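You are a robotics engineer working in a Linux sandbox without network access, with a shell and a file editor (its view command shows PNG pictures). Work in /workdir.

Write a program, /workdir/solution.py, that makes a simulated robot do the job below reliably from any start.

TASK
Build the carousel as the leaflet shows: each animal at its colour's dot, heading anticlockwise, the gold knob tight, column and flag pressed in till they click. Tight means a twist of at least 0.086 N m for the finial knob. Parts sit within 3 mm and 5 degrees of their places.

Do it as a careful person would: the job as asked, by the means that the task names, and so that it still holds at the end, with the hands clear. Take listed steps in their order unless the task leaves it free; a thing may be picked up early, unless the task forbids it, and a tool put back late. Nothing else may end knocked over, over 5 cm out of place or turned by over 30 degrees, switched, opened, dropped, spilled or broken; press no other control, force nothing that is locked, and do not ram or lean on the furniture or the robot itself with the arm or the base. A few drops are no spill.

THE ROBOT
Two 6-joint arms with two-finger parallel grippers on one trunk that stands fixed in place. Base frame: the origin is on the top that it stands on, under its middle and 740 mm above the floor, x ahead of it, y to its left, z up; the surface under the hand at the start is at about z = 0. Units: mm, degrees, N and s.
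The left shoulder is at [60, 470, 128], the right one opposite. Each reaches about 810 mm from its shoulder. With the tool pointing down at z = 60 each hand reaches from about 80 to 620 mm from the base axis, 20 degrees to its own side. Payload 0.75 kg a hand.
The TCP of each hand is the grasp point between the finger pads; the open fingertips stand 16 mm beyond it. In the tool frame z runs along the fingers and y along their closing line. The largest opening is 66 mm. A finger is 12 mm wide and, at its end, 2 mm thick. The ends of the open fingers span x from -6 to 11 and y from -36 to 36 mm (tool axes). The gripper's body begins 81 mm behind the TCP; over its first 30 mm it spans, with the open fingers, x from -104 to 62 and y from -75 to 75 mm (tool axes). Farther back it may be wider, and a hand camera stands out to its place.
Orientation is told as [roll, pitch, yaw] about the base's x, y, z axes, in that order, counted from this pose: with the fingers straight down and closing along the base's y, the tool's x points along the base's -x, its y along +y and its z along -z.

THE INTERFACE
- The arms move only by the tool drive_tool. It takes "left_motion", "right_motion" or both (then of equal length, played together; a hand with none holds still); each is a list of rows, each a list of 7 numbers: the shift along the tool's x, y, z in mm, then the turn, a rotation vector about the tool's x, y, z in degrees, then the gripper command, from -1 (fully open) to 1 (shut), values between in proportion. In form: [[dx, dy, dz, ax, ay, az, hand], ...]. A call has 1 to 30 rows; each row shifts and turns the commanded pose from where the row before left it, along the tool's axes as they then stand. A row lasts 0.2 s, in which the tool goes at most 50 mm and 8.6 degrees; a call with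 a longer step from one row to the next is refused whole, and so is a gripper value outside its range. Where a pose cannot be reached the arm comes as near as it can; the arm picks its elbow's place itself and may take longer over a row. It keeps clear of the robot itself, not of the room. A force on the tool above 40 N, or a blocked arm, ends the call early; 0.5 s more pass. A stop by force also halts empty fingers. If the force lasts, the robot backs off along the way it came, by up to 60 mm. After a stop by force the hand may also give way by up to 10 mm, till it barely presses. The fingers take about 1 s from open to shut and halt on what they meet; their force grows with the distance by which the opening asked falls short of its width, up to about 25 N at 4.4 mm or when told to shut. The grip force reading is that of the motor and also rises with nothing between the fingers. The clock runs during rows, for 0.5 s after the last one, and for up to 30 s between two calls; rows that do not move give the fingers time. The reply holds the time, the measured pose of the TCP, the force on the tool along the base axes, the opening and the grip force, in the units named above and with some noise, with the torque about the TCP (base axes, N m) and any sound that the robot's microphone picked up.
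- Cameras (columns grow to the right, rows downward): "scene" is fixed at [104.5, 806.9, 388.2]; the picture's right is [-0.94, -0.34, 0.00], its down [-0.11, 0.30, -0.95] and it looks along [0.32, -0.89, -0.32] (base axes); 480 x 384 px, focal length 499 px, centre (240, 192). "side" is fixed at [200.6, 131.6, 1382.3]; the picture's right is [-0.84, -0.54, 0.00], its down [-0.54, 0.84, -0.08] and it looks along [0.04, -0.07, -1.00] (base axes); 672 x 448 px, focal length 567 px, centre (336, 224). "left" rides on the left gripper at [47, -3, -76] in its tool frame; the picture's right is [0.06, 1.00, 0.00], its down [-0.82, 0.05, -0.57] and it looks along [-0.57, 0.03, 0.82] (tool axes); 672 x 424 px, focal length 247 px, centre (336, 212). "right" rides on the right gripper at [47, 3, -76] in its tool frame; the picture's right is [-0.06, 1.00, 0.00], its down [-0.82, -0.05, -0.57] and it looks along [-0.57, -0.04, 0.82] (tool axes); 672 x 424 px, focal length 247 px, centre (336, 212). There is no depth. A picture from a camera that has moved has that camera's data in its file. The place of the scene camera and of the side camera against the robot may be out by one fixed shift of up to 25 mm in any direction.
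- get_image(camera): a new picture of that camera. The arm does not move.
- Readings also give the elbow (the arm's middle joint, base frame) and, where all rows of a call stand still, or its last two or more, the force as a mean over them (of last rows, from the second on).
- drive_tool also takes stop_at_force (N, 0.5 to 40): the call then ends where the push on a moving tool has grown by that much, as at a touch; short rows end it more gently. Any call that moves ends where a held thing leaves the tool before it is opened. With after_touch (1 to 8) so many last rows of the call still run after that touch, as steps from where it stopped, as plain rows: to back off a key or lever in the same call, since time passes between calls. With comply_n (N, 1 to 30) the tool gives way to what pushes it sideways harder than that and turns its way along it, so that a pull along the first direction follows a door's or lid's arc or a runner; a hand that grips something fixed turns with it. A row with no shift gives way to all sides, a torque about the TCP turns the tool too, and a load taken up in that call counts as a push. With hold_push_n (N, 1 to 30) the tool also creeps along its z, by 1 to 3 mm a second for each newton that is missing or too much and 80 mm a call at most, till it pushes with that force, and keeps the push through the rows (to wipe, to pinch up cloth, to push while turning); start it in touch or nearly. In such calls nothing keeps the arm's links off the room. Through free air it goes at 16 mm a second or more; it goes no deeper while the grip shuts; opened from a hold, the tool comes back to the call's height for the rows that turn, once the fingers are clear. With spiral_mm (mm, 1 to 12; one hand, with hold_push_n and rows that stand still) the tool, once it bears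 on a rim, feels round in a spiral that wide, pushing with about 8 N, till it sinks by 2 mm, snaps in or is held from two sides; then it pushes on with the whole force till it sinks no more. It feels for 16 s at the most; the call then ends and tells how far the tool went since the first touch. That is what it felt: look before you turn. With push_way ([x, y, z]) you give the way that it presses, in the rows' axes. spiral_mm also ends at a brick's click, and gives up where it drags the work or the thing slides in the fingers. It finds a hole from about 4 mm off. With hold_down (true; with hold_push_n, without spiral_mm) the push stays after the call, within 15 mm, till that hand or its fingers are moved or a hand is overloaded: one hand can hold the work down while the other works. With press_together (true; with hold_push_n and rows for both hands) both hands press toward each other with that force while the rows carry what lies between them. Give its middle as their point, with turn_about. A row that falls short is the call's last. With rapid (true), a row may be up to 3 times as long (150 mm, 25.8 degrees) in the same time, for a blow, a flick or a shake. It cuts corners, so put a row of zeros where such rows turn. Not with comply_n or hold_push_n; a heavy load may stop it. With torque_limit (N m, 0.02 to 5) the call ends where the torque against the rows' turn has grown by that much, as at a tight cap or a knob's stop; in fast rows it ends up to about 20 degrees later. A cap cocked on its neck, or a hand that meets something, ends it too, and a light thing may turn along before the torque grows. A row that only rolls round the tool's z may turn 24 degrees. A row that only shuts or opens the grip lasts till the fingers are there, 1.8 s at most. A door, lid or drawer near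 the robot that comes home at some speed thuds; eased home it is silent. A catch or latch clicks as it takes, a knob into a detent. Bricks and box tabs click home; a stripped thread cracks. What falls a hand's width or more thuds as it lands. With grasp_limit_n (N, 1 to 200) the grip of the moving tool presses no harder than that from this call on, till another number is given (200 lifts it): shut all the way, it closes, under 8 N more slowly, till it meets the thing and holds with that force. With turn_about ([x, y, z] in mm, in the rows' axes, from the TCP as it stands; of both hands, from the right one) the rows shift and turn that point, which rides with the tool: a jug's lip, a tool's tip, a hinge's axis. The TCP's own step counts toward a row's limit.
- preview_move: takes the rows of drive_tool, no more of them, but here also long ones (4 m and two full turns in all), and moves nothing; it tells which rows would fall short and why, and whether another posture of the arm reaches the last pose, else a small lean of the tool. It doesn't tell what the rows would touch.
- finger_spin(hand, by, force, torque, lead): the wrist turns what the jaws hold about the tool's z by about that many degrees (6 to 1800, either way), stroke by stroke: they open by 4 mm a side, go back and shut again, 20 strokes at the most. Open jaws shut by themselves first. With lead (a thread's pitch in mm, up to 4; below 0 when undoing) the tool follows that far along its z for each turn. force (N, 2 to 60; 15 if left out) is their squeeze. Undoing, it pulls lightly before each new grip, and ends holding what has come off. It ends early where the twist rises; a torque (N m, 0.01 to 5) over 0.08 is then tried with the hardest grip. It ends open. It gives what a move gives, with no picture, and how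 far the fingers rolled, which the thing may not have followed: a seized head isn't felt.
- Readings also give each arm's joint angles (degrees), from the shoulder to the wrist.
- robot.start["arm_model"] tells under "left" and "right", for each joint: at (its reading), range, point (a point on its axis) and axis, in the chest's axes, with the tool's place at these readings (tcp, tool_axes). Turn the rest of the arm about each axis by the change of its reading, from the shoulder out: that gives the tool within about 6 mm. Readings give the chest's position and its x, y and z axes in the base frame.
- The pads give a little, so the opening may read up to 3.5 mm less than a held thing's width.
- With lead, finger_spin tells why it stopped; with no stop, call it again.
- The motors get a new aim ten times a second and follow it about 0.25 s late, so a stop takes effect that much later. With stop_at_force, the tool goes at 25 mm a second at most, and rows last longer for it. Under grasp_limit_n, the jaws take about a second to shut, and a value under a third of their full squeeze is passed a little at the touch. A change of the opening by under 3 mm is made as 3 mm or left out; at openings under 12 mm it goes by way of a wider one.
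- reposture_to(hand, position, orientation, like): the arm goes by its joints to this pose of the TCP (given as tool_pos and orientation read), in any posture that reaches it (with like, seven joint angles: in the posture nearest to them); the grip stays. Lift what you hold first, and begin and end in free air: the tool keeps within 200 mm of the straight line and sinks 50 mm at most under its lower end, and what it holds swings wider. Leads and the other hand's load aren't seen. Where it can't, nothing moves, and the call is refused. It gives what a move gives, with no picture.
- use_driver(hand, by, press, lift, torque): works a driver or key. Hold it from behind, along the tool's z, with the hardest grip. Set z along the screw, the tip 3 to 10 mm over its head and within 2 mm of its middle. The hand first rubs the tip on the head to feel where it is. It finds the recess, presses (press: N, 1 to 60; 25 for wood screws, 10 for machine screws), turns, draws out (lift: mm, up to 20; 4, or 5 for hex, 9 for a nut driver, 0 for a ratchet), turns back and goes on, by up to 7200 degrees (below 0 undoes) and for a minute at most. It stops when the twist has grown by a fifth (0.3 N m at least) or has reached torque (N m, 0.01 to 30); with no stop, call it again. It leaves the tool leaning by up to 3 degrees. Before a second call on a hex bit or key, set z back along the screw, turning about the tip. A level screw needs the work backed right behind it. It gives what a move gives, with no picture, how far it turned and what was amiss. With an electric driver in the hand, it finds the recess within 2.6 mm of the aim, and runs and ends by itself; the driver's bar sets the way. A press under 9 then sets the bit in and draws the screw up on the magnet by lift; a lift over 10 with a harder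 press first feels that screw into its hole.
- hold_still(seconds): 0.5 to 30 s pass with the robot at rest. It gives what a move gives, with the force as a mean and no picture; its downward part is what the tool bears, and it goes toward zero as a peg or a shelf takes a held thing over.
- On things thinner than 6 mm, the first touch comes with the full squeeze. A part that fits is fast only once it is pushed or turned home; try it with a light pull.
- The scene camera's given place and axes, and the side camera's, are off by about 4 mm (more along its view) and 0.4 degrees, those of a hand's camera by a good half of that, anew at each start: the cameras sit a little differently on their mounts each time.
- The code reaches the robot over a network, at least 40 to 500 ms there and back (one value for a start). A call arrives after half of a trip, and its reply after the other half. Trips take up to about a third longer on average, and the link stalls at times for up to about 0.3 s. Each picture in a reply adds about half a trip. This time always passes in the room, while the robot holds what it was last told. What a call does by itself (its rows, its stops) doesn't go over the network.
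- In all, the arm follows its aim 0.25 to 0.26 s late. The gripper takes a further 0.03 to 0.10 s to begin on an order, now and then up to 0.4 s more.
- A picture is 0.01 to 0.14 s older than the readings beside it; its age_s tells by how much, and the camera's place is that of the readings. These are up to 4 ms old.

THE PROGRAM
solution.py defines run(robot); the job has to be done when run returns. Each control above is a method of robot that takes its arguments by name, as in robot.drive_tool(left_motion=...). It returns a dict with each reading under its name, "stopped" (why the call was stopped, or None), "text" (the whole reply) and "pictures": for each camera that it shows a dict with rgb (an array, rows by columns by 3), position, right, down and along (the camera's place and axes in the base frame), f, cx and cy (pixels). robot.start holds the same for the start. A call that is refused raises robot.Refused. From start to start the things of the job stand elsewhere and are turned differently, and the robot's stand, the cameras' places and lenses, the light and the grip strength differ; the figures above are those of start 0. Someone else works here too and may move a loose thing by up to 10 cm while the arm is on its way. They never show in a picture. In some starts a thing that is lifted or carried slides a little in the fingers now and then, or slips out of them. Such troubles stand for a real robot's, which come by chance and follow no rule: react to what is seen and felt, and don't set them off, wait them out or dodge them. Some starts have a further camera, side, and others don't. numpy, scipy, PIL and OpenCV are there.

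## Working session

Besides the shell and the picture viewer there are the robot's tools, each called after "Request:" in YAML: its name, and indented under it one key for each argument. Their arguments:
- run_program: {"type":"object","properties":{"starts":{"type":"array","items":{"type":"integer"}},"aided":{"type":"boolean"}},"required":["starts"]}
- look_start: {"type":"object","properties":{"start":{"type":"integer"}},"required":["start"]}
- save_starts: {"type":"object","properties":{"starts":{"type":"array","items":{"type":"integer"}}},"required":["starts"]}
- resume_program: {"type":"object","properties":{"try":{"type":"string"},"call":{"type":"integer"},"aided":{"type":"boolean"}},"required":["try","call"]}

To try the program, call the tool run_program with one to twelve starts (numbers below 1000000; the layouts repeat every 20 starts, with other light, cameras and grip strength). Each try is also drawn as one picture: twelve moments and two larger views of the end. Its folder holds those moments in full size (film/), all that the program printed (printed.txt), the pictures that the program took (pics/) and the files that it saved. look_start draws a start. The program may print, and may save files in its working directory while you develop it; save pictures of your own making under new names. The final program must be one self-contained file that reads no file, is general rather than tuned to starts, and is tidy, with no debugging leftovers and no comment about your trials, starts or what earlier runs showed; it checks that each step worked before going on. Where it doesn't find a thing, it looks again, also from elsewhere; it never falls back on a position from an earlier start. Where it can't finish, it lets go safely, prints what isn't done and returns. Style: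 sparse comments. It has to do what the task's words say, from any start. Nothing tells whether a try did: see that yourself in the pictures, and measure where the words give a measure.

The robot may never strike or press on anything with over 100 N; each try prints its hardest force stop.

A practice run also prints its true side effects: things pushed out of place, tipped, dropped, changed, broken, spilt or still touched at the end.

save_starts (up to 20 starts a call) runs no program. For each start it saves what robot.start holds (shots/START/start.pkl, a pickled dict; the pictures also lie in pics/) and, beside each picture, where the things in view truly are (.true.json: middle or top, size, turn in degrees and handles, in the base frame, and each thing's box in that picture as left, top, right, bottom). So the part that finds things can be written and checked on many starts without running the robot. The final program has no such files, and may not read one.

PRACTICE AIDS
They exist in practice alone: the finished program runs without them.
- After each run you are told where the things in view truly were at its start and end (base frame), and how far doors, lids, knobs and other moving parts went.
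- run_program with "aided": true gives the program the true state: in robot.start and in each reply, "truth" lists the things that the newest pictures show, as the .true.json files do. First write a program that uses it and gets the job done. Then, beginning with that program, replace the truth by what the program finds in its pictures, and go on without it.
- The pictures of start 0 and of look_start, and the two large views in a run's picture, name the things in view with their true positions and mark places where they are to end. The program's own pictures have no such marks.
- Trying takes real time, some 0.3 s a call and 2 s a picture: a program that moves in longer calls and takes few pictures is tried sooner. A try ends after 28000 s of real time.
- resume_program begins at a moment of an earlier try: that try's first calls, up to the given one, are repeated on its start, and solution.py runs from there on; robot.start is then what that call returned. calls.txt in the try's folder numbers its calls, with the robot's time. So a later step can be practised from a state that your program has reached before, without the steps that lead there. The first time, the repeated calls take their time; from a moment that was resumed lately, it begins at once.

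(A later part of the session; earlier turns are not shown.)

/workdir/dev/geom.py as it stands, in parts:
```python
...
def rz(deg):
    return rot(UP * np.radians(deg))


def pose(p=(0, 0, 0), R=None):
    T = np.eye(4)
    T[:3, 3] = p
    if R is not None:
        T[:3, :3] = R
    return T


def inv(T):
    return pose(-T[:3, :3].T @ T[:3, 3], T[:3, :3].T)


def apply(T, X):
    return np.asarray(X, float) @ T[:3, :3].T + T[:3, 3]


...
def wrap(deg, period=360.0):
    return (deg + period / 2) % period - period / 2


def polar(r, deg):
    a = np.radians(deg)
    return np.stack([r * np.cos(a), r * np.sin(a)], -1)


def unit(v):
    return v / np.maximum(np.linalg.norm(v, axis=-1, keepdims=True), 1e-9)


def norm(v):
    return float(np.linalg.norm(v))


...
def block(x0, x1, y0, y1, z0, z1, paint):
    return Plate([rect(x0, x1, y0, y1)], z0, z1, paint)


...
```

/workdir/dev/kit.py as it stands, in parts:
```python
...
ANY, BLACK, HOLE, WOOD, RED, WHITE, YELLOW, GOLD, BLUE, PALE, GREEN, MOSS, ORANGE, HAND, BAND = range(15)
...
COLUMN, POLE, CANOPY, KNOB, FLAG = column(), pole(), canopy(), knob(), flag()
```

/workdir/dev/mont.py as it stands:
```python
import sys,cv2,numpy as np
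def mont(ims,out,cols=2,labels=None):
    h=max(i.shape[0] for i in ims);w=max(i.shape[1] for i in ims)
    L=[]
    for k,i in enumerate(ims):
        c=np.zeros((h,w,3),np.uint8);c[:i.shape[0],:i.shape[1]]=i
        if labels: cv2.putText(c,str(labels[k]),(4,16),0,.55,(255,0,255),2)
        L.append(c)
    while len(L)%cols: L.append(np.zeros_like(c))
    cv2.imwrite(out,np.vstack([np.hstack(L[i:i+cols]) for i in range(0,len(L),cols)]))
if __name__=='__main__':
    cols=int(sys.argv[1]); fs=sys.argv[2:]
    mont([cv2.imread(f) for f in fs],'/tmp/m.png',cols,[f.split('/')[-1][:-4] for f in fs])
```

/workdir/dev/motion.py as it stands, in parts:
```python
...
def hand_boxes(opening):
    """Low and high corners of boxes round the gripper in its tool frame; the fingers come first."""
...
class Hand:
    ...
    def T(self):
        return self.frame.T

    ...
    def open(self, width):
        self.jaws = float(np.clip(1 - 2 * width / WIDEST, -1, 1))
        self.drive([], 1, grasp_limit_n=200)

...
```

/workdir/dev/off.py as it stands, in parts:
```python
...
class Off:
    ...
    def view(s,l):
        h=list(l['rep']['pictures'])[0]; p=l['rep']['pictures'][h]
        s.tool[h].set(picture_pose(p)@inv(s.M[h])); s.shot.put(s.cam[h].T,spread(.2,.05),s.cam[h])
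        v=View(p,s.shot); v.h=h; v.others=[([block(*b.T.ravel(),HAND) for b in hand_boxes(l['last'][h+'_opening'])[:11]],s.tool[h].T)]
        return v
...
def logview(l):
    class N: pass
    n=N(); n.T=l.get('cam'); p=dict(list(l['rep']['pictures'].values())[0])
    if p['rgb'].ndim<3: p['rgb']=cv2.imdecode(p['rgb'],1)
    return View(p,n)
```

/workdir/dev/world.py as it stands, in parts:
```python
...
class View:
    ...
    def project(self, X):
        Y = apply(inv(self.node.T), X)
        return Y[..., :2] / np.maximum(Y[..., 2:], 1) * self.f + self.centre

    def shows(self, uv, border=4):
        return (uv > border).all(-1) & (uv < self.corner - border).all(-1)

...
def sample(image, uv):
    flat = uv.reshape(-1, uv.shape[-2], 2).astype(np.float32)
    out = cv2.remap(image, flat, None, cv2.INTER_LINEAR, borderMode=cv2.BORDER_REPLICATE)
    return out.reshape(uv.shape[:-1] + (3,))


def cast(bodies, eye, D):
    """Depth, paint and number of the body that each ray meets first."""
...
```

```bash
cd /workdir/dev; cat off.py p1.py k9.py; ls ../shots/0 ../shots/0/pics; python3 -c "
import json
d=json.load(open('../shots/0/pics/000_side.true.json'))
print(json.dumps(d)[:1500])"
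```

```text
"offline helpers"
import pickle,time,sys
from motion import *
from mont import mont
np.set_printoptions(suppress=True,linewidth=170,precision=2)
def read_pose(r,h): return pose(r[h+'_tool_pos'],Rotation.from_euler('xyz',r[h+'_orientation'],degrees=True).as_matrix()@DOWN_POSE)
class Off:
    def __init__(s,start):
        s.b=Belief(); s.tool={};s.cam={};s.M={}
        for h in('left','right'):
            s.tool[h]=Tool(s.b,Chain(start['arm_model'][h],np.array([0,0,128.]))); s.tool[h].set(read_pose(start,h))
            s.M[h]=inv(s.tool[h].read)@picture_pose(start['pictures'][h])
            s.cam[h]=Node(s.b,spread(2.5,.3),s.M[h].copy(),s.tool[h])
        s.shot=Node(s.b,spread(.2,.05)); s.rng=np.random.default_rng(0)
    def view(s,l):
        h=list(l['rep']['pictures'])[0]; p=l['rep']['pictures'][h]
        s.tool[h].set(picture_pose(p)@inv(s.M[h])); s.shot.put(s.cam[h].T,spread(.2,.05),s.cam[h])
        v=View(p,s.shot); v.h=h; v.others=[([block(*b.T.ravel(),HAND) for b in hand_boxes(l['last'][h+'_opening'])[:11]],s.tool[h].T)]
        return v
    def see(s,v,t,others=[],upd=True):
        f=Fit(v,t.pieces,t.T,s.b.doubt(t,s.shot),v.others+others,s.rng)
        if f.quality>.5 and upd: s.b.update(t,s.shot,f.seen,f.info)
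        return f
def draw(v,fs,k=2,gamma=1):
    im=cv2.resize((255*(v.rgb/255)**gamma).astype(np.uint8)[...,::-1],None,fx=k,fy=k,interpolation=cv2.INTER_CUBIC)
    for uv,ok in fs:
        for p,o in zip(uv,ok):
            cv2.circle(im,tuple(np.rint(((p+.5)*k-.5)*16).astype(int)),10,(0,255,0) if o else (255,0,255),-1,cv2.LINE_AA,4)
    return im
def calibrated():
    L=pickle.load(open('../runs/004_start0/log.pkl','rb')); S=pickle.load(open('../shots/0/start.pkl','rb'))
    o=Off(S); pl=Thing(o.b,'plinth',PLINTH); pl.put(pose([298,32,0],rz(169)),spread([.5,.5,.1],[.05,.05,.5]))
    o.log=[]
    for l in L:
        if l['tag']=='img cal':
            v=o.view(l); g=pl.T; t0=time.time(); C=o.shot.T; f=o.see(v,pl); d=between(g,f.T)
            o.log.append((v.h[0],f.count,round(f.quality,2),d[:3].round(2),np.degrees(d[3:]).round(2),round(f.surprise,1),round(time.time()-t0,2)))
    return o,pl
if __name__=='__main__':
    o,pl=calibrated()
    for l in o.log[:12]+o.log[22:34]: print(*l)
    for h in o.tool: print(h,np.degrees(o.tool[h].x[:11]),o.tool[h].x[11:],between(o.M[h],o.cam[h].local)*[1,1,1,57,57,57],np.sqrt(np.diag(o.b.P)[o.cam[h].cols][:3]))
    print(pl.T[:3,3],yaw_of(pl.T)); pickle.dump((o,pl),open('/tmp/o0.pkl','wb'))
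def rectify(v,T,u0,u1,z0,z1,k=6,gamma=1,grid=10):
    "picture laid on the x-z plane of T"
    u,z=np.meshgrid(u0+(np.arange((u1-u0)*k)+.5)/k,z1-(np.arange((z1-z0)*k)+.5)/k)
    uv=v.project(apply(T,np.stack([u,0*u,z],-1))).astype('f')
    im=cv2.remap(v.rgb,uv,None,cv2.INTER_CUBIC); im=(255*(np.clip(im,0,255)/255)**gamma).astype(np.uint8)[...,::-1].copy()
    if grid:
        for a in range(-200,200,grid):
            if u0<a<u1: im[::4,(a-u0)*k]=(255,0,255); cv2.putText(im,str(a),((a-u0)*k-8,10),0,.35,(255,0,0),1)
            if z0<a<z1: im[(z1-a)*k,::4]=(255,0,255); cv2.putText(im,str(a),(0,(z1-a)*k+4),0,.35,(255,0,0),1)
    return im
def facing(v,p):
    d=v.node.T[:3,3]-p
    return pose(p,rz(np.degrees(np.arctan2(d[1],d[0]))+90))

def logview(l):
    class N: pass
    n=N(); n.T=l.get('cam'); p=dict(list(l['rep']['pictures'].values())[0])
    if p['rgb'].ndim<3: p['rgb']=cv2.imdecode(p['rgb'],1)
    return View(p,n)
"offline feasibility on the 20 layouts"
from plan import *
import os,pickle,json,glob,time,sys
np.set_printoptions(suppress=True,linewidth=170,precision=1)
class Bot:
    def __init__(s,n): s.start=pickle.load(open('../shots/%d/start.pkl'%n,'rb'))
def layout(n):
    th={}
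    for f in glob.glob('../shots/%d/pics/*.true.json'%n):
        for t in json.load(open(f))['things']: th[(t['name'],tuple(t['centre']))]=t
    return list(th.values())
def setup(n):
    rig=Rig(Bot(n)); rig.floor=4; K=dict(ANIMALS,plinth=PLINTH,column=COLUMN,pole=POLE,canopy=CANOPY,knob=KNOB,flag=FLAG)
    for t in layout(n):
        k=t['name'].split()[-1]
        if k in K:
            x=Thing(rig.belief,k,K[k]); x.put(pose([*t['centre'][:2],0 if k=='plinth' else 4],rz(t['yaw']))@pose([-9*(k=='flag')-3*(k in('elephant','turtle','tapir')),0,0]),STANDING); rig.things.append(x)
    rig.back=max(400,max(apply(t.T,t.kind.hull)[:,0].max() for t in rig.things))+15
    return rig
def desc(T): z=T[:3,2]; return 'h%4.0f l%2.0f'%(np.degrees(np.arctan2(-T[1,0],-T[0,0])),np.degrees(np.arccos(-z[2])))
if __name__=='__main__':
  for n in map(int,sys.argv[1:]):
    rig=setup(n); N={t.name:t for t in rig.things}; pl=N['plinth']; out=[]; more=[]
    spin=lambda T,s:[T@pose(R=rz(a)) for a in range(0,360,s)]
    far=lambda T:-norm((pl.T@T)[:3,3]-rig.left.chain.shoulder)
    jobs=[(N['column'],spin(pose([0,0,23]),90))]
    jobs+=sorted([(N[a],[pose(R=rz(90*k))@pose([55,0,22.5],rz(90))]) for k,a in enumerate(ANIMALS)],key=lambda j:far(j[1][0]))
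    holes=sorted([pose([*polar(75,45+90*k),22.5]) for k in range(4)],key=far)
    jobs+=[(p,spin(h,15)) for p,h in zip(sorted([t for t in rig.things if t.name=='pole'],key=lambda t:t.T[1,3]),holes)]
    jobs+=[(N['canopy'],spin(pose([0,0,126]),90)),(N['knob'],spin(pose([0,0,165.6]),15)),(N['flag'],spin(pose([0,0,181.6]),15))]
    t0=time.time()
    for p,seats in jobs[:int(os.environ.get('N',99))]:
        c,h,g,goal=Planner(rig,p).move(p.T,[pl.T@s for s in seats],True)
        out.append('%s %s'%(p.name[:3],'%s%.1f %s'%(h.name[0],c,desc(goal@g.T)) if h else '-----'))
        if 0:
            P=Planner(rig,p)
            for hh in rig.hands:
                ok=lambda T,r:[('-' if g.T[0,0]>0 else '+')+str(round(np.degrees(np.arcsin(-g.T[2,0])))) for g in p.kind.grips if P.cost(hh,g,T,r,False)<1e9 and P.cost(hh,g,T,r,True)<1e9]
                more.append('      %s %s pick %s place %s'%(p.name,hh.name,' '.join(ok(p.T,35)),' '.join(ok(pl.T@seats[0],45))))
        p.put(goal if h else pl.T@seats[0],SEATED)
    print(n,' | '.join(out),'%.0fs'%(time.time()-t0),*['\n'+m for m in more],flush=True)
from off import *
import glob
S=pickle.load(open('../shots/0/start.pkl','rb')); ch={h:Chain(S['arm_model'][h],np.array(S['chest position'])) for h in('left','right')}
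im=np.full((900,1380,3),255,np.uint8)
for r,run in enumerate(sys.argv[1:]):
    C=pickle.load(open('../runs/%s/calls.pkl'%run,'rb')); A=[]
    for n,h,c,q,F,M,ok in C:
        if not ok: continue
        P,X,T=ch[h].frames(q); tau=(np.cross(X,T[:3,3]-P)/1000)@F+X@M
        A.append((np.degrees(c-q),tau,h=='left',F[2]))
    lag=np.array([a[0] for a in A]); tau=np.array([a[1] for a in A])
    for j in range(6):
        sx=100/max(1.5,abs(lag[:,j]).max()); sy=130/abs(tau[:,j]).max(); o=np.array([115+230*j,150+300*r])
        cv2.line(im,tuple(o-[105,0]),tuple(o+[105,0]),(200,200,200)); cv2.line(im,tuple(o-[0,135]),tuple(o+[0,135]),(200,200,200))
        for a in A: cv2.circle(im,tuple((o+[a[0][j]*sx,a[1][j]*sy]).astype(int)),2,(255,0,0) if a[2] else (0,0,255),-1 if a[3]>5 else 1)
        k=-np.polyfit(lag[:,j],tau[:,j],1)[0]*57.3
        cv2.putText(im,'J%d x%.1f y%.2f k%.0f'%(j+1,100/sx,130/sy,k),tuple(o-[105,135]),0,.45,(0,0,0),1)
cv2.imwrite('/tmp/m.png',im)
../shots/0:
pics
start.pkl

../shots/0/pics:
000_left.json
000_left.png
000_left.true.json
000_right.json
000_right.png
000_right.true.json
000_scene.json
000_scene.png
000_scene.true.json
000_side.json
000_side.png
000_side.true.json
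{"time_s": 0.0, "things": [{"name": "carousel plinth", "centre": [298.0, 32.0, 20.0], "size": [180.0, 180.0, 40.0], "yaw": 169.0, "tilt": 0, "foot_top_z": [0.0, 40.0], "box": [283, 173, 356, 248]}, {"name": "wooden elephant", "centre": [254.0, 356.0, 37.0], "size": [52.0, 14.0, 66.0], "yaw": -92.0, "tilt": 0, "foot_top_z": [4.0, 70.0], "box": [251, 327, 263, 347]}, {"name": "wooden tiger", "centre": [249.0, 250.0, 37.0], "size": [55.0, 14.0, 67.0], "yaw": -92.0, "tilt": 0, "foot_top_z": [4.0, 71.0], "box": [286, 289, 295, 302]}, {"name": "wooden turtle", "centre": [319.0, 355.0, 33.0], "size": [55.0, 14.0, 58.0], "yaw": -92.0, "tilt": 0, "foot_top_z": [4.0, 62.0], "box": [228, 309, 246, 331]}, {"name": "wooden tapir", "centre": [314.0, 244.0, 36.0], "size": [54.0, 14.0, 64.0], "yaw": -92.0, "tilt": 0, "foot_top_z": [4.0, 68.0], "box": [255, 282, 262, 291]}, {"name": "striped pole", "centre": [405.0, 383.0, 63.0], "size": [10.0, 10.0, 118.0], "yaw": 178.0, "tilt": 0, "foot_top_z": [4.0, 122.0], "box": [190, 307, 204, 315]}, {"name": "striped pole", "centre": [403.0, 327.0, 63.0], "size": [10.0, 10.0, 118.0], "yaw": 178.0, "tilt": 0, "foot_top_z": [4.0, 122.0], "box": [205, 288, 218, 294]}, {"name": "striped pole", "centre": [400.0, 271.0, 63.0], "size": [10.0, 10.0, 118.0], "yaw": 178.0, "tilt": 0, "foot_top_z": [4.0, 122.0], "box": [220, 269, 231, 274]}, {"name": "striped pole", "centre": [398.0, 215.0, 63.0], "size": [10.0, 10.0, 118.0], "yaw": 178.0, "tilt": 0, "foot_top_z"
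```

```bash
cd /workdir/dev; for r in 013_start0 013_start1 013_start7 009_start0; do echo == $r; sed -n '/checkpoint.*survey/,/done column/p' ../runs/$r/out.txt | grep "see #.*column\|peg\|vantage\|plan \|align\|TROUBLE" | cut -c1-190 | head -24; done; ls ../runs/013_start0/pics | head -8; cat mont.py
```

```text
== 013_start0
plan column right fetch True 0.3 [298.1   30.95  22.85] lean 15
     see #31 r column True 136 0.71 [-0.9  -1.25  1.68] [-0.04 -0.04 -1.82] chi 2
     see #33 r column True 156 0.76 [-0.12 -0.12  0.26] [-0.01  0.02 -0.25] chi 1
     see #43 r column True 136 0.75 [0.88 0.41 0.7 ] [ 0.26 -0.49 -0.17] chi 0
plan column right held True 0.2 [298.81  30.74  22.81] lean 14
     see #45 r column True 138 0.79 [-0.15 -0.08 -0.02] [-0.05  0.07 -0.05] chi 0
     see #46 r column True 137 0.78 [0.01 0.03 0.  ] [ 0.01 -0.01 -0.  ] chi 0
   peg yaw -6.0 [0 0 0 0 0 0 0 1 0 1 1 1 1 2 1 1 1 0 0 0 0 0 0 0 0 0 0 0 0 0]
   vantage 7 (-15, 20, 165, array([29., 81., 81.]))
     see #50 l column True 138 0.78 [ 0.67 -2.63  0.92] [-1.22 -0.08  0.07] chi 1
     see #51 r column True 139 0.71 [-0.12  2.73 -0.23] [1.46 0.08 0.3 ] chi 17
   * align foot [-0.46  0.02 28.74] tilt 0.4 yaw 0.5 F [5.3 9.1 2.2] t=114
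     see #53 l column True 143 0.68 [ 0.11 -0.12 -0.03] [0.01 0.05 0.07] chi 6
     see #54 r column True 137 0.74 [ 0.05  0.11 -0.03] [ 0.01 -0.03  0.24] chi 3
   * align foot [ 0.22 -0.66 23.62] tilt 0.2 yaw 0.3 F [5.3 9.5 1.2] t=117
     see #56 l column True 150 0.67 [-0.19 -0.11 -0.04] [-0.02  0.08  0.29] chi 7
     see #57 r column True 135 0.74 [ 0.04  0.04 -0.02] [-0.01 -0.02  0.03] chi 2
   * align foot [-0.98 -0.54 20.96] tilt 0.2 yaw 0.2 F [4.9 9.9 0.8] t=120
     see #74 l column True 136 0.61 [ -6.07 -12.32   5.11] [-5.56  3.02 -0.6 ] chi 15
     see #75 r column True 146 0.6 [0.09 0.62 0.21] [ 0.15 -0.15  0.48] chi 8
TROUBLE not in
plan column right held True 0.2 [299.6   30.63  22.79] lean 21
     see #79 r column True 143 0.8 [-0.3   1.59 -0.4 ] [ 0.64  0.19 -0.1 ] chi 1
     see #80 r column True 143 0.82 [-0.03  0.   -0.02] [-0.02  0.03 -0.17] chi 1
== 013_start1
plan column right fetch True 3.8 [323.08  44.86  22.81] lean 50
     see #33 r column True 200 0.62 [-0.48 -0.51  1.62] [ 0.06 -0.17 -8.64] chi 7
     see #35 r column True 208 0.65 [ 0.03 -0.53  0.48] [-0.11 -0.11 -1.79] chi 19
     see #44 r column True 232 0.61 [-1.95  2.31  0.73] [0.57 0.95 1.18] chi 3
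plan column right held True 1.9 [323.45  44.68  22.82] lean 51
     see #47 r column True 162 0.74 [ 0.1  -0.06  0.15] [ 0.22  0.12 -0.03] chi 0
     see #48 r column True 160 0.76 [-0.17  0.32 -0.12] [0.15 0.11 0.01] chi 3
   peg yaw -24.0 [0 0 1 1 1 1 2 2 2 2 2 2 2 2 1 1 2 1 1 1 1 0 0 0 0 0 0 0 0 0]
   vantage 20 (-60, 20, 210, array([19., 78., 78.]))
     see #52 l column True 122 0.53 [ 0.8  -0.2  -0.84] [ 1.   -0.57 -0.1 ] chi 4
     see #53 r column True 207 0.76 [ 0.25 -0.56  0.62] [-1.12  0.22  0.16] chi 27
   * align foot [-2.26 -0.52 31.87] tilt 0.5 yaw 0.2 F [1.8 1.1 1.7] t=117
     see #55 l column True 120 0.62 [ 0.28 -0.33 -0.31] [-0.02 -0.01 -0.08] chi 12
     see #56 r column True 215 0.73 [ 0.16 -0.09  0.11] [-0.1  -0.05 -0.09] chi 10
   * align foot [-0.73  0.97 22.16] tilt 0.3 yaw -0.3 F [2.3 2.4 1.1] t=119
     see #58 l column True 121 0.62 [ 0.32 -0.2  -0.18] [0.11 0.04 0.45] chi 34
     see #59 r column True 210 0.74 [ 0.09 -0.05  0.07] [-0.05 -0.03 -0.09] chi 8
   * align foot [-0.68 -0.74 22.86] tilt 0.3 yaw 0.4 F [-7.2 -8.7 -1.3] t=120
     see #76 l column True 113 0.72 [ 1.61 -0.01  1.15] [ 0.05 -2.41  0.01] chi 3
     see #77 r column True 204 0.79 [-0.48 -1.27  1.36] [-1.84  0.84  0.  ] chi 43
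TROUBLE not in
plan column right held True 2.4 [324.66  41.47  22.81] lean 53
     see #81 r column True 187 0.68 [-0.57  0.58 -0.14] [0.43 0.52 0.25] chi 0
     see #82 r column True 187 0.68 [ 0.06 -0.03 -0.  ] [-0.04 -0.05 -0.06] chi 0
== 013_start7
plan column left fetch True 0.7 [308.9   74.03  22.59] lean 15
     see #38 l column True 151 0.78 [ 0.15 -1.44  0.6 ] [-0.16 -0.09  4.5 ] chi 4
     see #40 l column True 182 0.7 [-0.02  0.07  0.01] [ 0.02 -0.04  0.37] chi 2
     see #50 l column True 133 0.61 [ 0.26 -2.27  1.75] [-0.37  0.24  0.07] chi 2
plan column left held True 0.1 [309.15  74.31  22.58] lean 15
     see #52 l column True 128 0.62 [0.29 0.42 0.11] [ 0.29 -0.11 -0.31] chi 0
     see #53 l column True 127 0.61 [-0.03 -0.05 -0.03] [ 0.01  0.02 -0.25] chi 1
   peg yaw 7.5 [0 0 0 0 0 0 0 0 0 0 0 1 1 1 1 1 1 1 1 0 1 0 0 0 0 0 0 0 0 1]
   vantage 4 (-30, 20, 210, array([19., 78., 78.]))
     see #57 r column True 122 0.76 [2.32 2.11 0.07] [ 0.7  -1.   -0.14] chi 3
     see #58 l column True 130 0.6 [-2.14 -1.77  0.05] [-0.77  0.95 -0.15] chi 14
   * align foot [-0.5   0.97 34.07] tilt 0.3 yaw -0.5 F [0.6 0.3 1.6] t=119
     see #60 r column True 115 0.77 [0.08 0.41 0.14] [0.02 0.01 0.06] chi 18
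     see #61 l column True 130 0.55 [-0.01 -0.15  0.  ] [-0.04 -0.01 -0.11] chi 3
   * align foot [-0.26  0.88 26.85] tilt 0.3 yaw -0.2 F [ 0.3 -0.2  2.4] t=120
     see #63 r column True 122 0.69 [ 0.03  0.29 -0.01] [ 0.03  0.01 -0.31] chi 14
     see #64 l column True 131 0.59 [ 0.02 -0.1   0.01] [-0.04 -0.02 -0.07] chi 5
   * align foot [-0.18  0.88 22.32] tilt 0.3 yaw -0.5 F [ 0.9 -0.7  2.4] t=122
     see #71 r column True 119 0.74 [1.13 4.56 2.93] [ 1.88 -0.56 -0.04] chi 4
     see #72 l column True 131 0.53 [-2.77 -2.34  0.02] [-1.07  1.32 -0.75] chi 31
TROUBLE not in
plan column left held True 0.2 [309.17  74.42  22.64] lean 16
     see #76 l column True 129 0.57 [ 0.36 -0.61 -0.15] [-0.19 -0.14 -0.33] chi 0
     see #77 l column True 128 0.56 [-0.02  0.02  0.01] [ 0.01 -0.   -0.4 ] chi 1
== 009_start0
plan column right fetch True 1.5 [297.54  31.15  22.8 ] lean 25
     see #33 r column True 122 0.61 [-0.76 -1.02  1.59] [-0.02 -0.06  2.89] chi 2
     see #35 r column True 161 0.54 [ 0.    0.11 -0.19] [-0.    0.03 -0.86] chi 1
     see #40 r column True 236 0.62 [ 0.9   1.34 -0.27] [ 0.53 -0.56 -0.1 ] chi 1
plan column right held True 0.0 [298.54  31.12  22.77] lean 24
     see #42 r column True 245 0.69 [ 0.02 -0.03  0.01] [ 0.01  0.   -0.06] chi 0
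   vantage 7 (30, 20, 210, array([18., 77., 77.]))
     see #44 l column False 105 0.49 [0. 0. 0.] [0. 0. 0.] chi -1
   peg left [3 3 3 3 4 4 4 4 5 5 6 6 6 7 7 6 6 6 6 9 9 9 9 8 7 6 6 5 4 4 3 3 3 3 2 2 2 2 2 2 2 2 2 2 2 2 3 3 2 2 2 2 2 3 3 3 3 3 3 3]
     see #45 r column True 244 0.69 [-0.05 -0.   -0.01] [ 0.01  0.02 -0.04] chi 0
   peg right [ 1  1  1  1  1  1  1  1  1  2  2  2  2  3  4  4  4  4  4  4  3  3  3  4  3  3  3  3  2  2  1  1  1  0  0  0 -1 -1 -1  0  0  0  0  1  1  1  1  1  1  1  1  0  0  0  0  1
   peg yaw -16.5
     see #51 l column True 91 0.63 [0.11 0.02 0.67] [-0.    0.04  0.  ] chi 15
     see #52 r column True 245 0.76 [-0.04  0.01 -0.01] [0.01 0.01 0.01] chi 1
   align 27 [-0.42  0.76 26.73] 0.16 0.0
     see #58 l column True 99 0.62 [ 0.12 -0.09  0.31] [0.03 0.01 0.03] chi 9
     see #59 r column True 231 0.79 [-0.09  0.05 -0.05] [0.02 0.05 0.02] chi 10
   align 20 [-0.61 -0.63 18.41] 0.07 0.3
     see #65 l column True 96 0.61 [0.16 0.03 0.25] [ 0.    0.01 -0.08] chi 5
     see #66 r column True 242 0.76 [-0.05  0.03 -0.04] [0.   0.03 0.01] chi 7
   align 20 [ 0.51  1.66 22.5 ] 0.27 0.1
     see #72 l column True 98 0.6 [ 0.16 -0.02  0.45] [ 0.    0.01 -0.13] chi 12
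     see #73 r column True 235 0.74 [-0.05  0.01 -0.02] [-0.01  0.03  0.01] chi 6
   align 20 [ 1.91 -1.67 17.69] 0.19 -0.2
000_left.json
000_left.png
000_right.json
000_right.png
000_scene.json
000_scene.png
000_side.json
000_side.png
import sys,cv2,numpy as np
def mont(ims,out,cols=2,labels=None):
    h=max(i.shape[0] for i in ims);w=max(i.shape[1] for i in ims)
    L=[]
    for k,i in enumerate(ims):
        c=np.zeros((h,w,3),np.uint8);c[:i.shape[0],:i.shape[1]]=i
        if labels: cv2.putText(c,str(labels[k]),(4,16),0,.55,(255,0,255),2)
        L.append(c)
    while len(L)%cols: L.append(np.zeros_like(c))
    cv2.imwrite(out,np.vstack([np.hstack(L[i:i+cols]) for i in range(0,len(L),cols)]))
if __name__=='__main__':
    cols=int(sys.argv[1]); fs=sys.argv[2:]
    mont([cv2.imread(f) for f in fs],'/tmp/m.png',cols,[f.split('/')[-1][:-4] for f in fs])
```

```bash
cd /workdir/dev; export OMP_NUM_THREADS=1 OPENBLAS_NUM_THREADS=1; cat > z1.py <<'E'
from off import *
ims=[];lab=[]
for run,ns in (('013_start0',(50,51,53,56,82)),('013_start1',(52,55,58,76,53)),('013_start7',(57,60,63,71,58))):
    L={l['n']:l for l in pickle.load(open('../runs/%s/log.pkl'%run,'rb'))}
    for n in ns:
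        if n not in L: n=min(L,key=lambda k:abs(k-n))
        l=L[n]; v=logview(l); c=v.project(apply(l['things']['column'],[0,0,12]))
        h=34; a=np.clip(c,h,[672-h,424-h]).astype(int)-h
        im=(255*(v.rgb/255)**.8).astype(np.uint8)[a[1]:a[1]+2*h,a[0]:a[0]+2*h,::-1]
        ims.append(cv2.resize(im[::-1,::-1],None,fx=4,fy=4,interpolation=cv2.INTER_CUBIC)); lab.append('%s %d %s'%(run[9:],n,list(l['rep']['pictures'])[0][0]))
mont(ims,'/tmp/m.png',5,lab)
E
python3 z1.py
```

```text
(no output)
```

View /tmp/m.png

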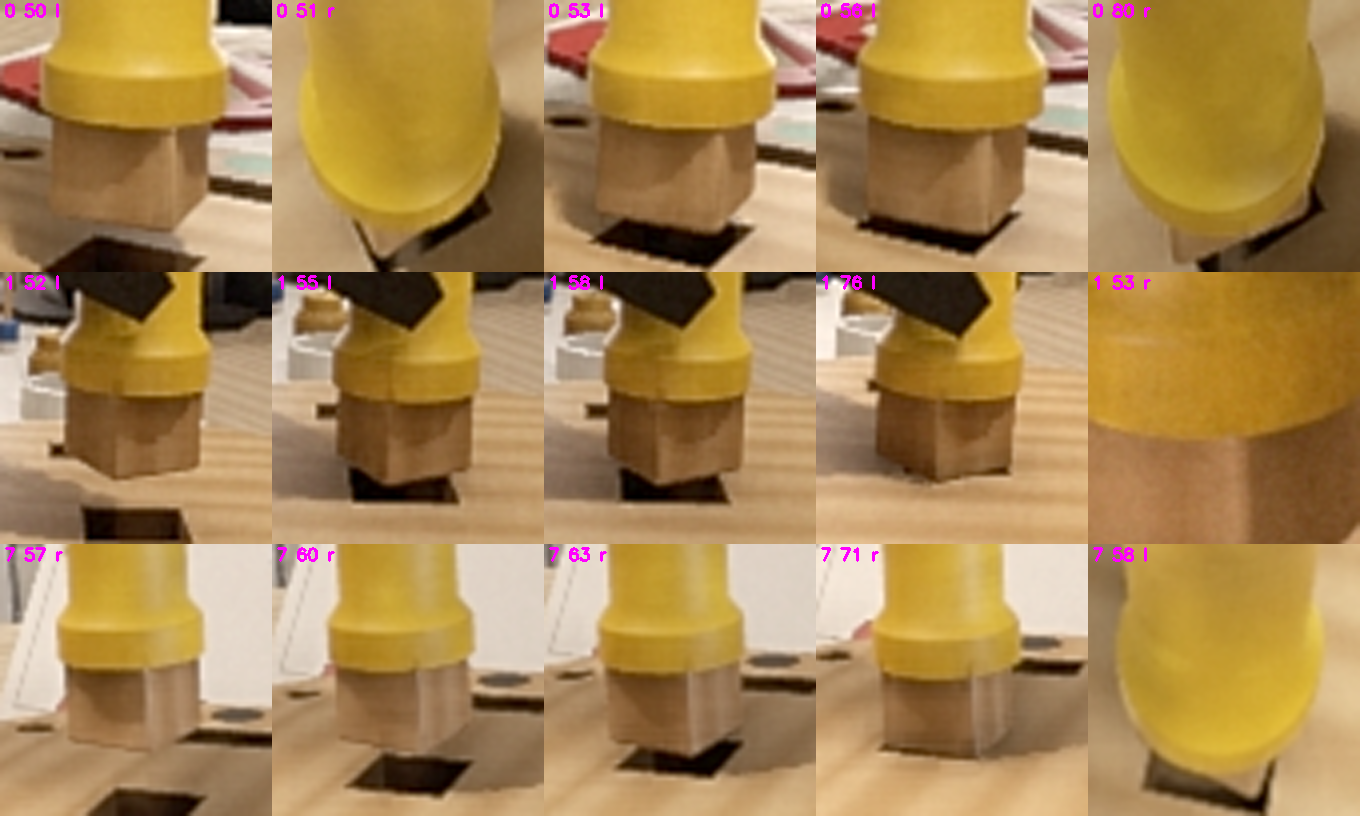

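```bash
cd /workdir/dev; export OMP_NUM_THREADS=1 OPENBLAS_NUM_THREADS=1; cat > z2.py <<'E'
from off import *
def peg_marks(view,T,bodies,yaws):
    eye,marks=view.node.T[:3,3],[]
    shade=cv2.GaussianBlur(np.log(view.rgb+12),(0,0),0.6)
    s=np.linspace(.1,.9,16)[:,None]
    for yaw in yaws:
        B=T@pose(R=rz(yaw))
        c=apply(B,np.c_[polar(10.75*2**.5,np.arange(45,360,90)),np.zeros(4)])
        ends=[(a,a+16*B[:3,2]) for a in c]+list(zip(c,np.roll(c,1,0)))
        X=np.array([a+(b-a)*s for a,b in ends])
        depth=cast([(COLUMN.pieces,B)]+bodies,eye,unit(X-eye).reshape(-1,3))[0].reshape(8,-1)
        uv=view.project(X)
        shown=(depth>np.linalg.norm(X-eye,axis=-1)-1.5)&view.shows(uv)
        n=unit(uv[:,-1:]-uv[:,:1])[...,::-1]*[-1,1]
        step=(sample(shade,uv+n)-sample(shade,uv-n))*shown[...,None]
        size=np.linalg.norm(step.sum(1),axis=-1)/np.maximum(shown.sum(1),1)
        marks.append(np.sum(np.tanh(size/.3)*shown.mean(1)))
    return np.array(marks)
yaws=np.arange(-45,45,1.5); im=np.full((900,1380,3),255,np.uint8)
for r,(run,ns) in enumerate((('013_start0',(50,53,56,51)),('013_start1',(52,55,58,53)),('013_start7',(57,60,63,58)),('009_start0',(44,51,58,52)))):
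    L={l['n']:l for l in pickle.load(open('../runs/%s/log.pkl'%run,'rb'))}
    for i,n in enumerate(ns):
        l=L[n]; v=logview(l); t0=time.time()
        bodies=[([block(*b.T.ravel(),HAND) for b in hand_boxes(o)],T) for T,o in l['tools'].values()]
        m=peg_marks(v,l['things']['column'],bodies,yaws)
        print(run,n,yaws[m.argmax()],round(m.max(),2),round(m[abs(wrap(yaws-yaws[m.argmax()],90))>12].max(),2),round(time.time()-t0,2))
        cv2.polylines(im,[np.c_[20+345*i+np.arange(60)*5,215+225*r-m*45].astype(np.int32)],False,(255,0,0),1)
        cv2.putText(im,'%s %d'%(run,n),(20+345*i,20+225*r),0,.45,(0,0,0),1)
cv2.imwrite('/tmp/m.png',im)
E
python3 z2.py
```

```text
013_start0 50 9.0 3.84 2.4 0.04
013_start0 53 9.0 3.6 3.28 0.04
013_start0 56 7.5 4.09 3.68 0.04
013_start0 51 -15.0 2.13 1.79 0.04
013_start1 52 28.5 4.59 4.49 0.04
013_start1 55 25.5 4.68 4.38 0.04
013_start1 58 24.0 4.64 4.37 0.04
013_start1 53 28.5 4.14 2.76 0.04
013_start7 57 -13.5 4.09 3.61 0.04
013_start7 60 -15.0 3.31 2.86 0.04
013_start7 63 -13.5 4.45 3.95 0.04
013_start7 58 6.0 2.19 1.75 0.04
009_start0 44 -10.5 3.51 2.88 0.04
009_start0 51 -10.5 3.21 2.91 0.04
009_start0 58 -12.0 3.82 3.48 0.04
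009_start0 52 -15.0 2.95 2.73 0.04
```

View /tmp/m.png

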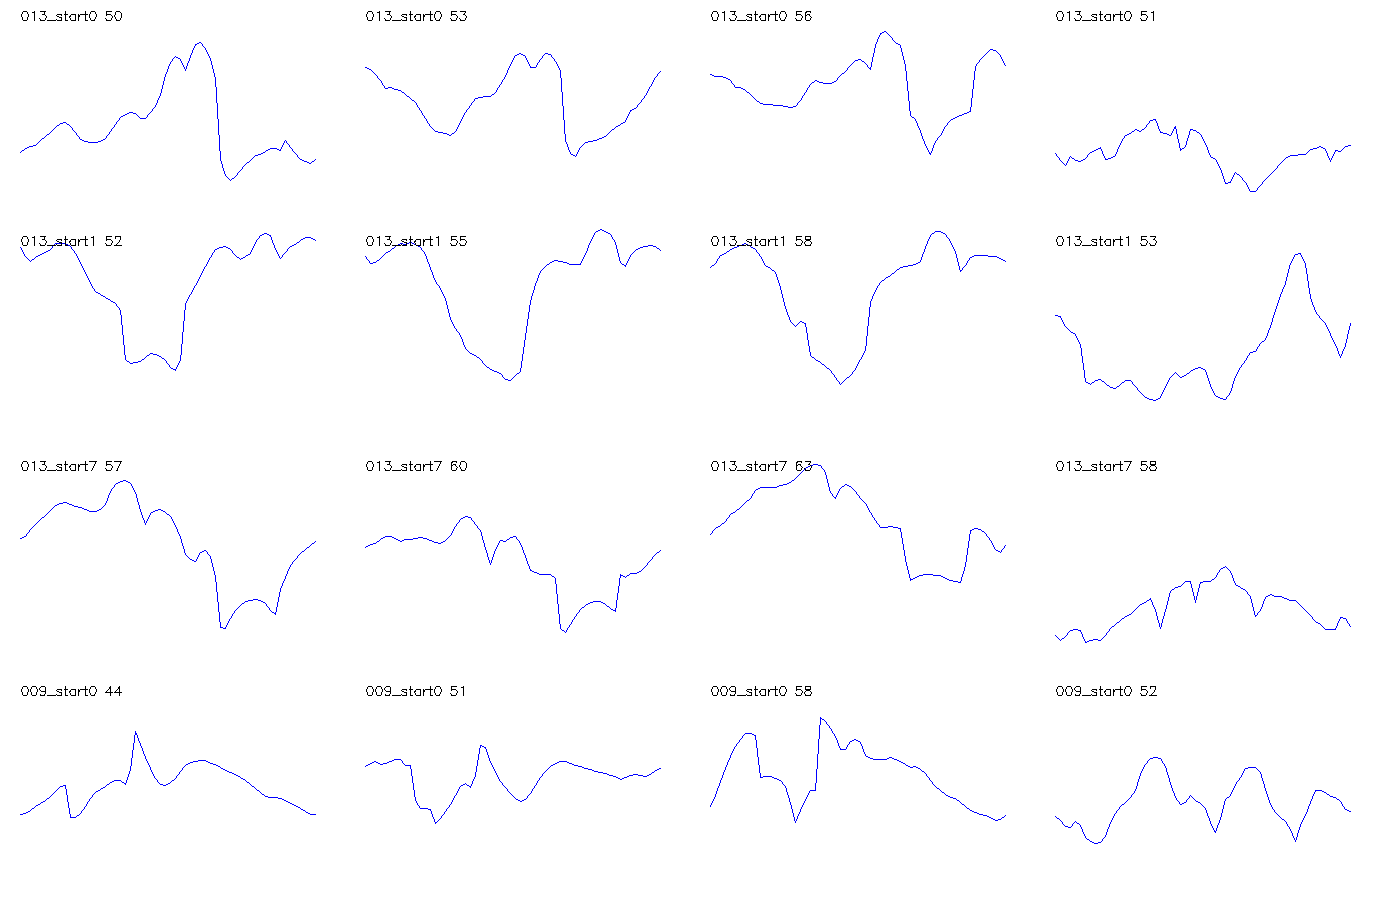

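```bash
cd /workdir/dev; export OMP_NUM_THREADS=1 OPENBLAS_NUM_THREADS=1; cat > z2.py <<'E'
from off import *
def peg_marks(view,T,bodies,yaws,dbg=None):
    eye=view.node.T[:3,3]; o=apply(inv(T),eye); facing=np.degrees(np.arctan2(o[1],o[0]))
    a=np.arange(-110,110.1,1.0); R=15.0
    X=apply(T,np.array([[[*polar(R,facing+b),z] for z in np.linspace(2,14,13)] for b in a]))
    uv=view.project(X)
    depth=cast([(COLUMN.pieces[1:],T)]+bodies,eye,unit(X-eye).reshape(-1,3))[0].reshape(X.shape[:2])
    shown=(depth>np.linalg.norm(X-eye,axis=-1)-1)&view.shows(uv)
    n=unit(uv[:,-1:]-uv[:,:1])[...,::-1]*[-1,1]
    shade=cv2.GaussianBlur(np.log(view.rgb+12),(0,0),0.5)
    step=(sample(shade,uv+.9*n)-sample(shade,uv-.9*n))
    size=np.array([np.linalg.norm(np.median(s[k],0)) if k.sum()>3 else 0 for s,k in zip(step,shown)])
    inner=wrap(yaws+45-facing,90)
    g=lambda b,s:np.tanh(np.interp(b,a,size)/s)
    side=np.where(inner>0,1,-1)
    far=wrap(inner-90*side); near=np.where(abs(inner)<20,inner+90*side,inner)
    return a,size,g(far,.3)+g(np.clip(inner+90*side,-110,110),.3)+g(inner,.15),facing
yaws=np.arange(-45,45,1.5); im=np.full((900,1380,3),255,np.uint8)
for r,(run,ns) in enumerate((('013_start0',(50,53,56,51)),('013_start1',(52,55,58,53)),('013_start7',(57,60,63,58)),('009_start0',(44,51,58,52)))):
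    L={l['n']:l for l in pickle.load(open('../runs/%s/log.pkl'%run,'rb'))}
    for i,n in enumerate(ns):
        l=L[n]; v=logview(l); t0=time.time()
        bodies=[([block(*b.T.ravel(),HAND) for b in hand_boxes(o)],T) for T,o in l['tools'].values()]
        a,size,m,f=peg_marks(v,l['things']['column'],bodies,yaws)
        print(run,n,yaws[m.argmax()],round(m.max(),2),round(m[abs(wrap(yaws-yaws[m.argmax()],90))>12].max(),2),'inner',round(wrap(yaws[m.argmax()]+45-f,90)))
        cv2.polylines(im,[np.c_[20+345*i+np.arange(60)*5,215+225*r-m*60].astype(np.int32)],False,(255,0,0),1)
        cv2.polylines(im,[np.c_[170+345*i+a*1.4,215+225*r-size*150].astype(np.int32)],False,(0,0,255),1)
        cv2.putText(im,'%s %d'%(run,n),(20+345*i,20+225*r),0,.45,(0,0,0),1)
cv2.imwrite('/tmp/m.png',im)
E
python3 z2.py
```

```text
013_start0 50 9.0 2.56 2.17 inner 30
013_start0 53 6.0 2.18 2.11 inner 27
013_start0 56 10.5 2.57 2.23 inner 32
013_start0 51 -3.0 2.0 1.99 inner -22
013_start1 52 28.5 2.97 2.82 inner -11
013_start1 55 25.5 3.0 2.83 inner -13
013_start1 58 24.0 2.99 2.76 inner -14
013_start1 53 28.5 2.93 2.02 inner 7
013_start7 57 -15.0 2.99 2.71 inner 7
013_start7 60 -10.5 2.6 1.94 inner 12
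013_start7 63 -15.0 2.06 1.84 inner 7
013_start7 58 7.5 1.98 1.66 inner 41
009_start0 44 -21.0 2.29 1.67 inner 45
009_start0 51 -16.5 1.75 0.9 inner -41
009_start0 58 -25.5 2.16 1.52 inner 41
009_start0 52 -15.0 1.99 1.95 inner -44
```

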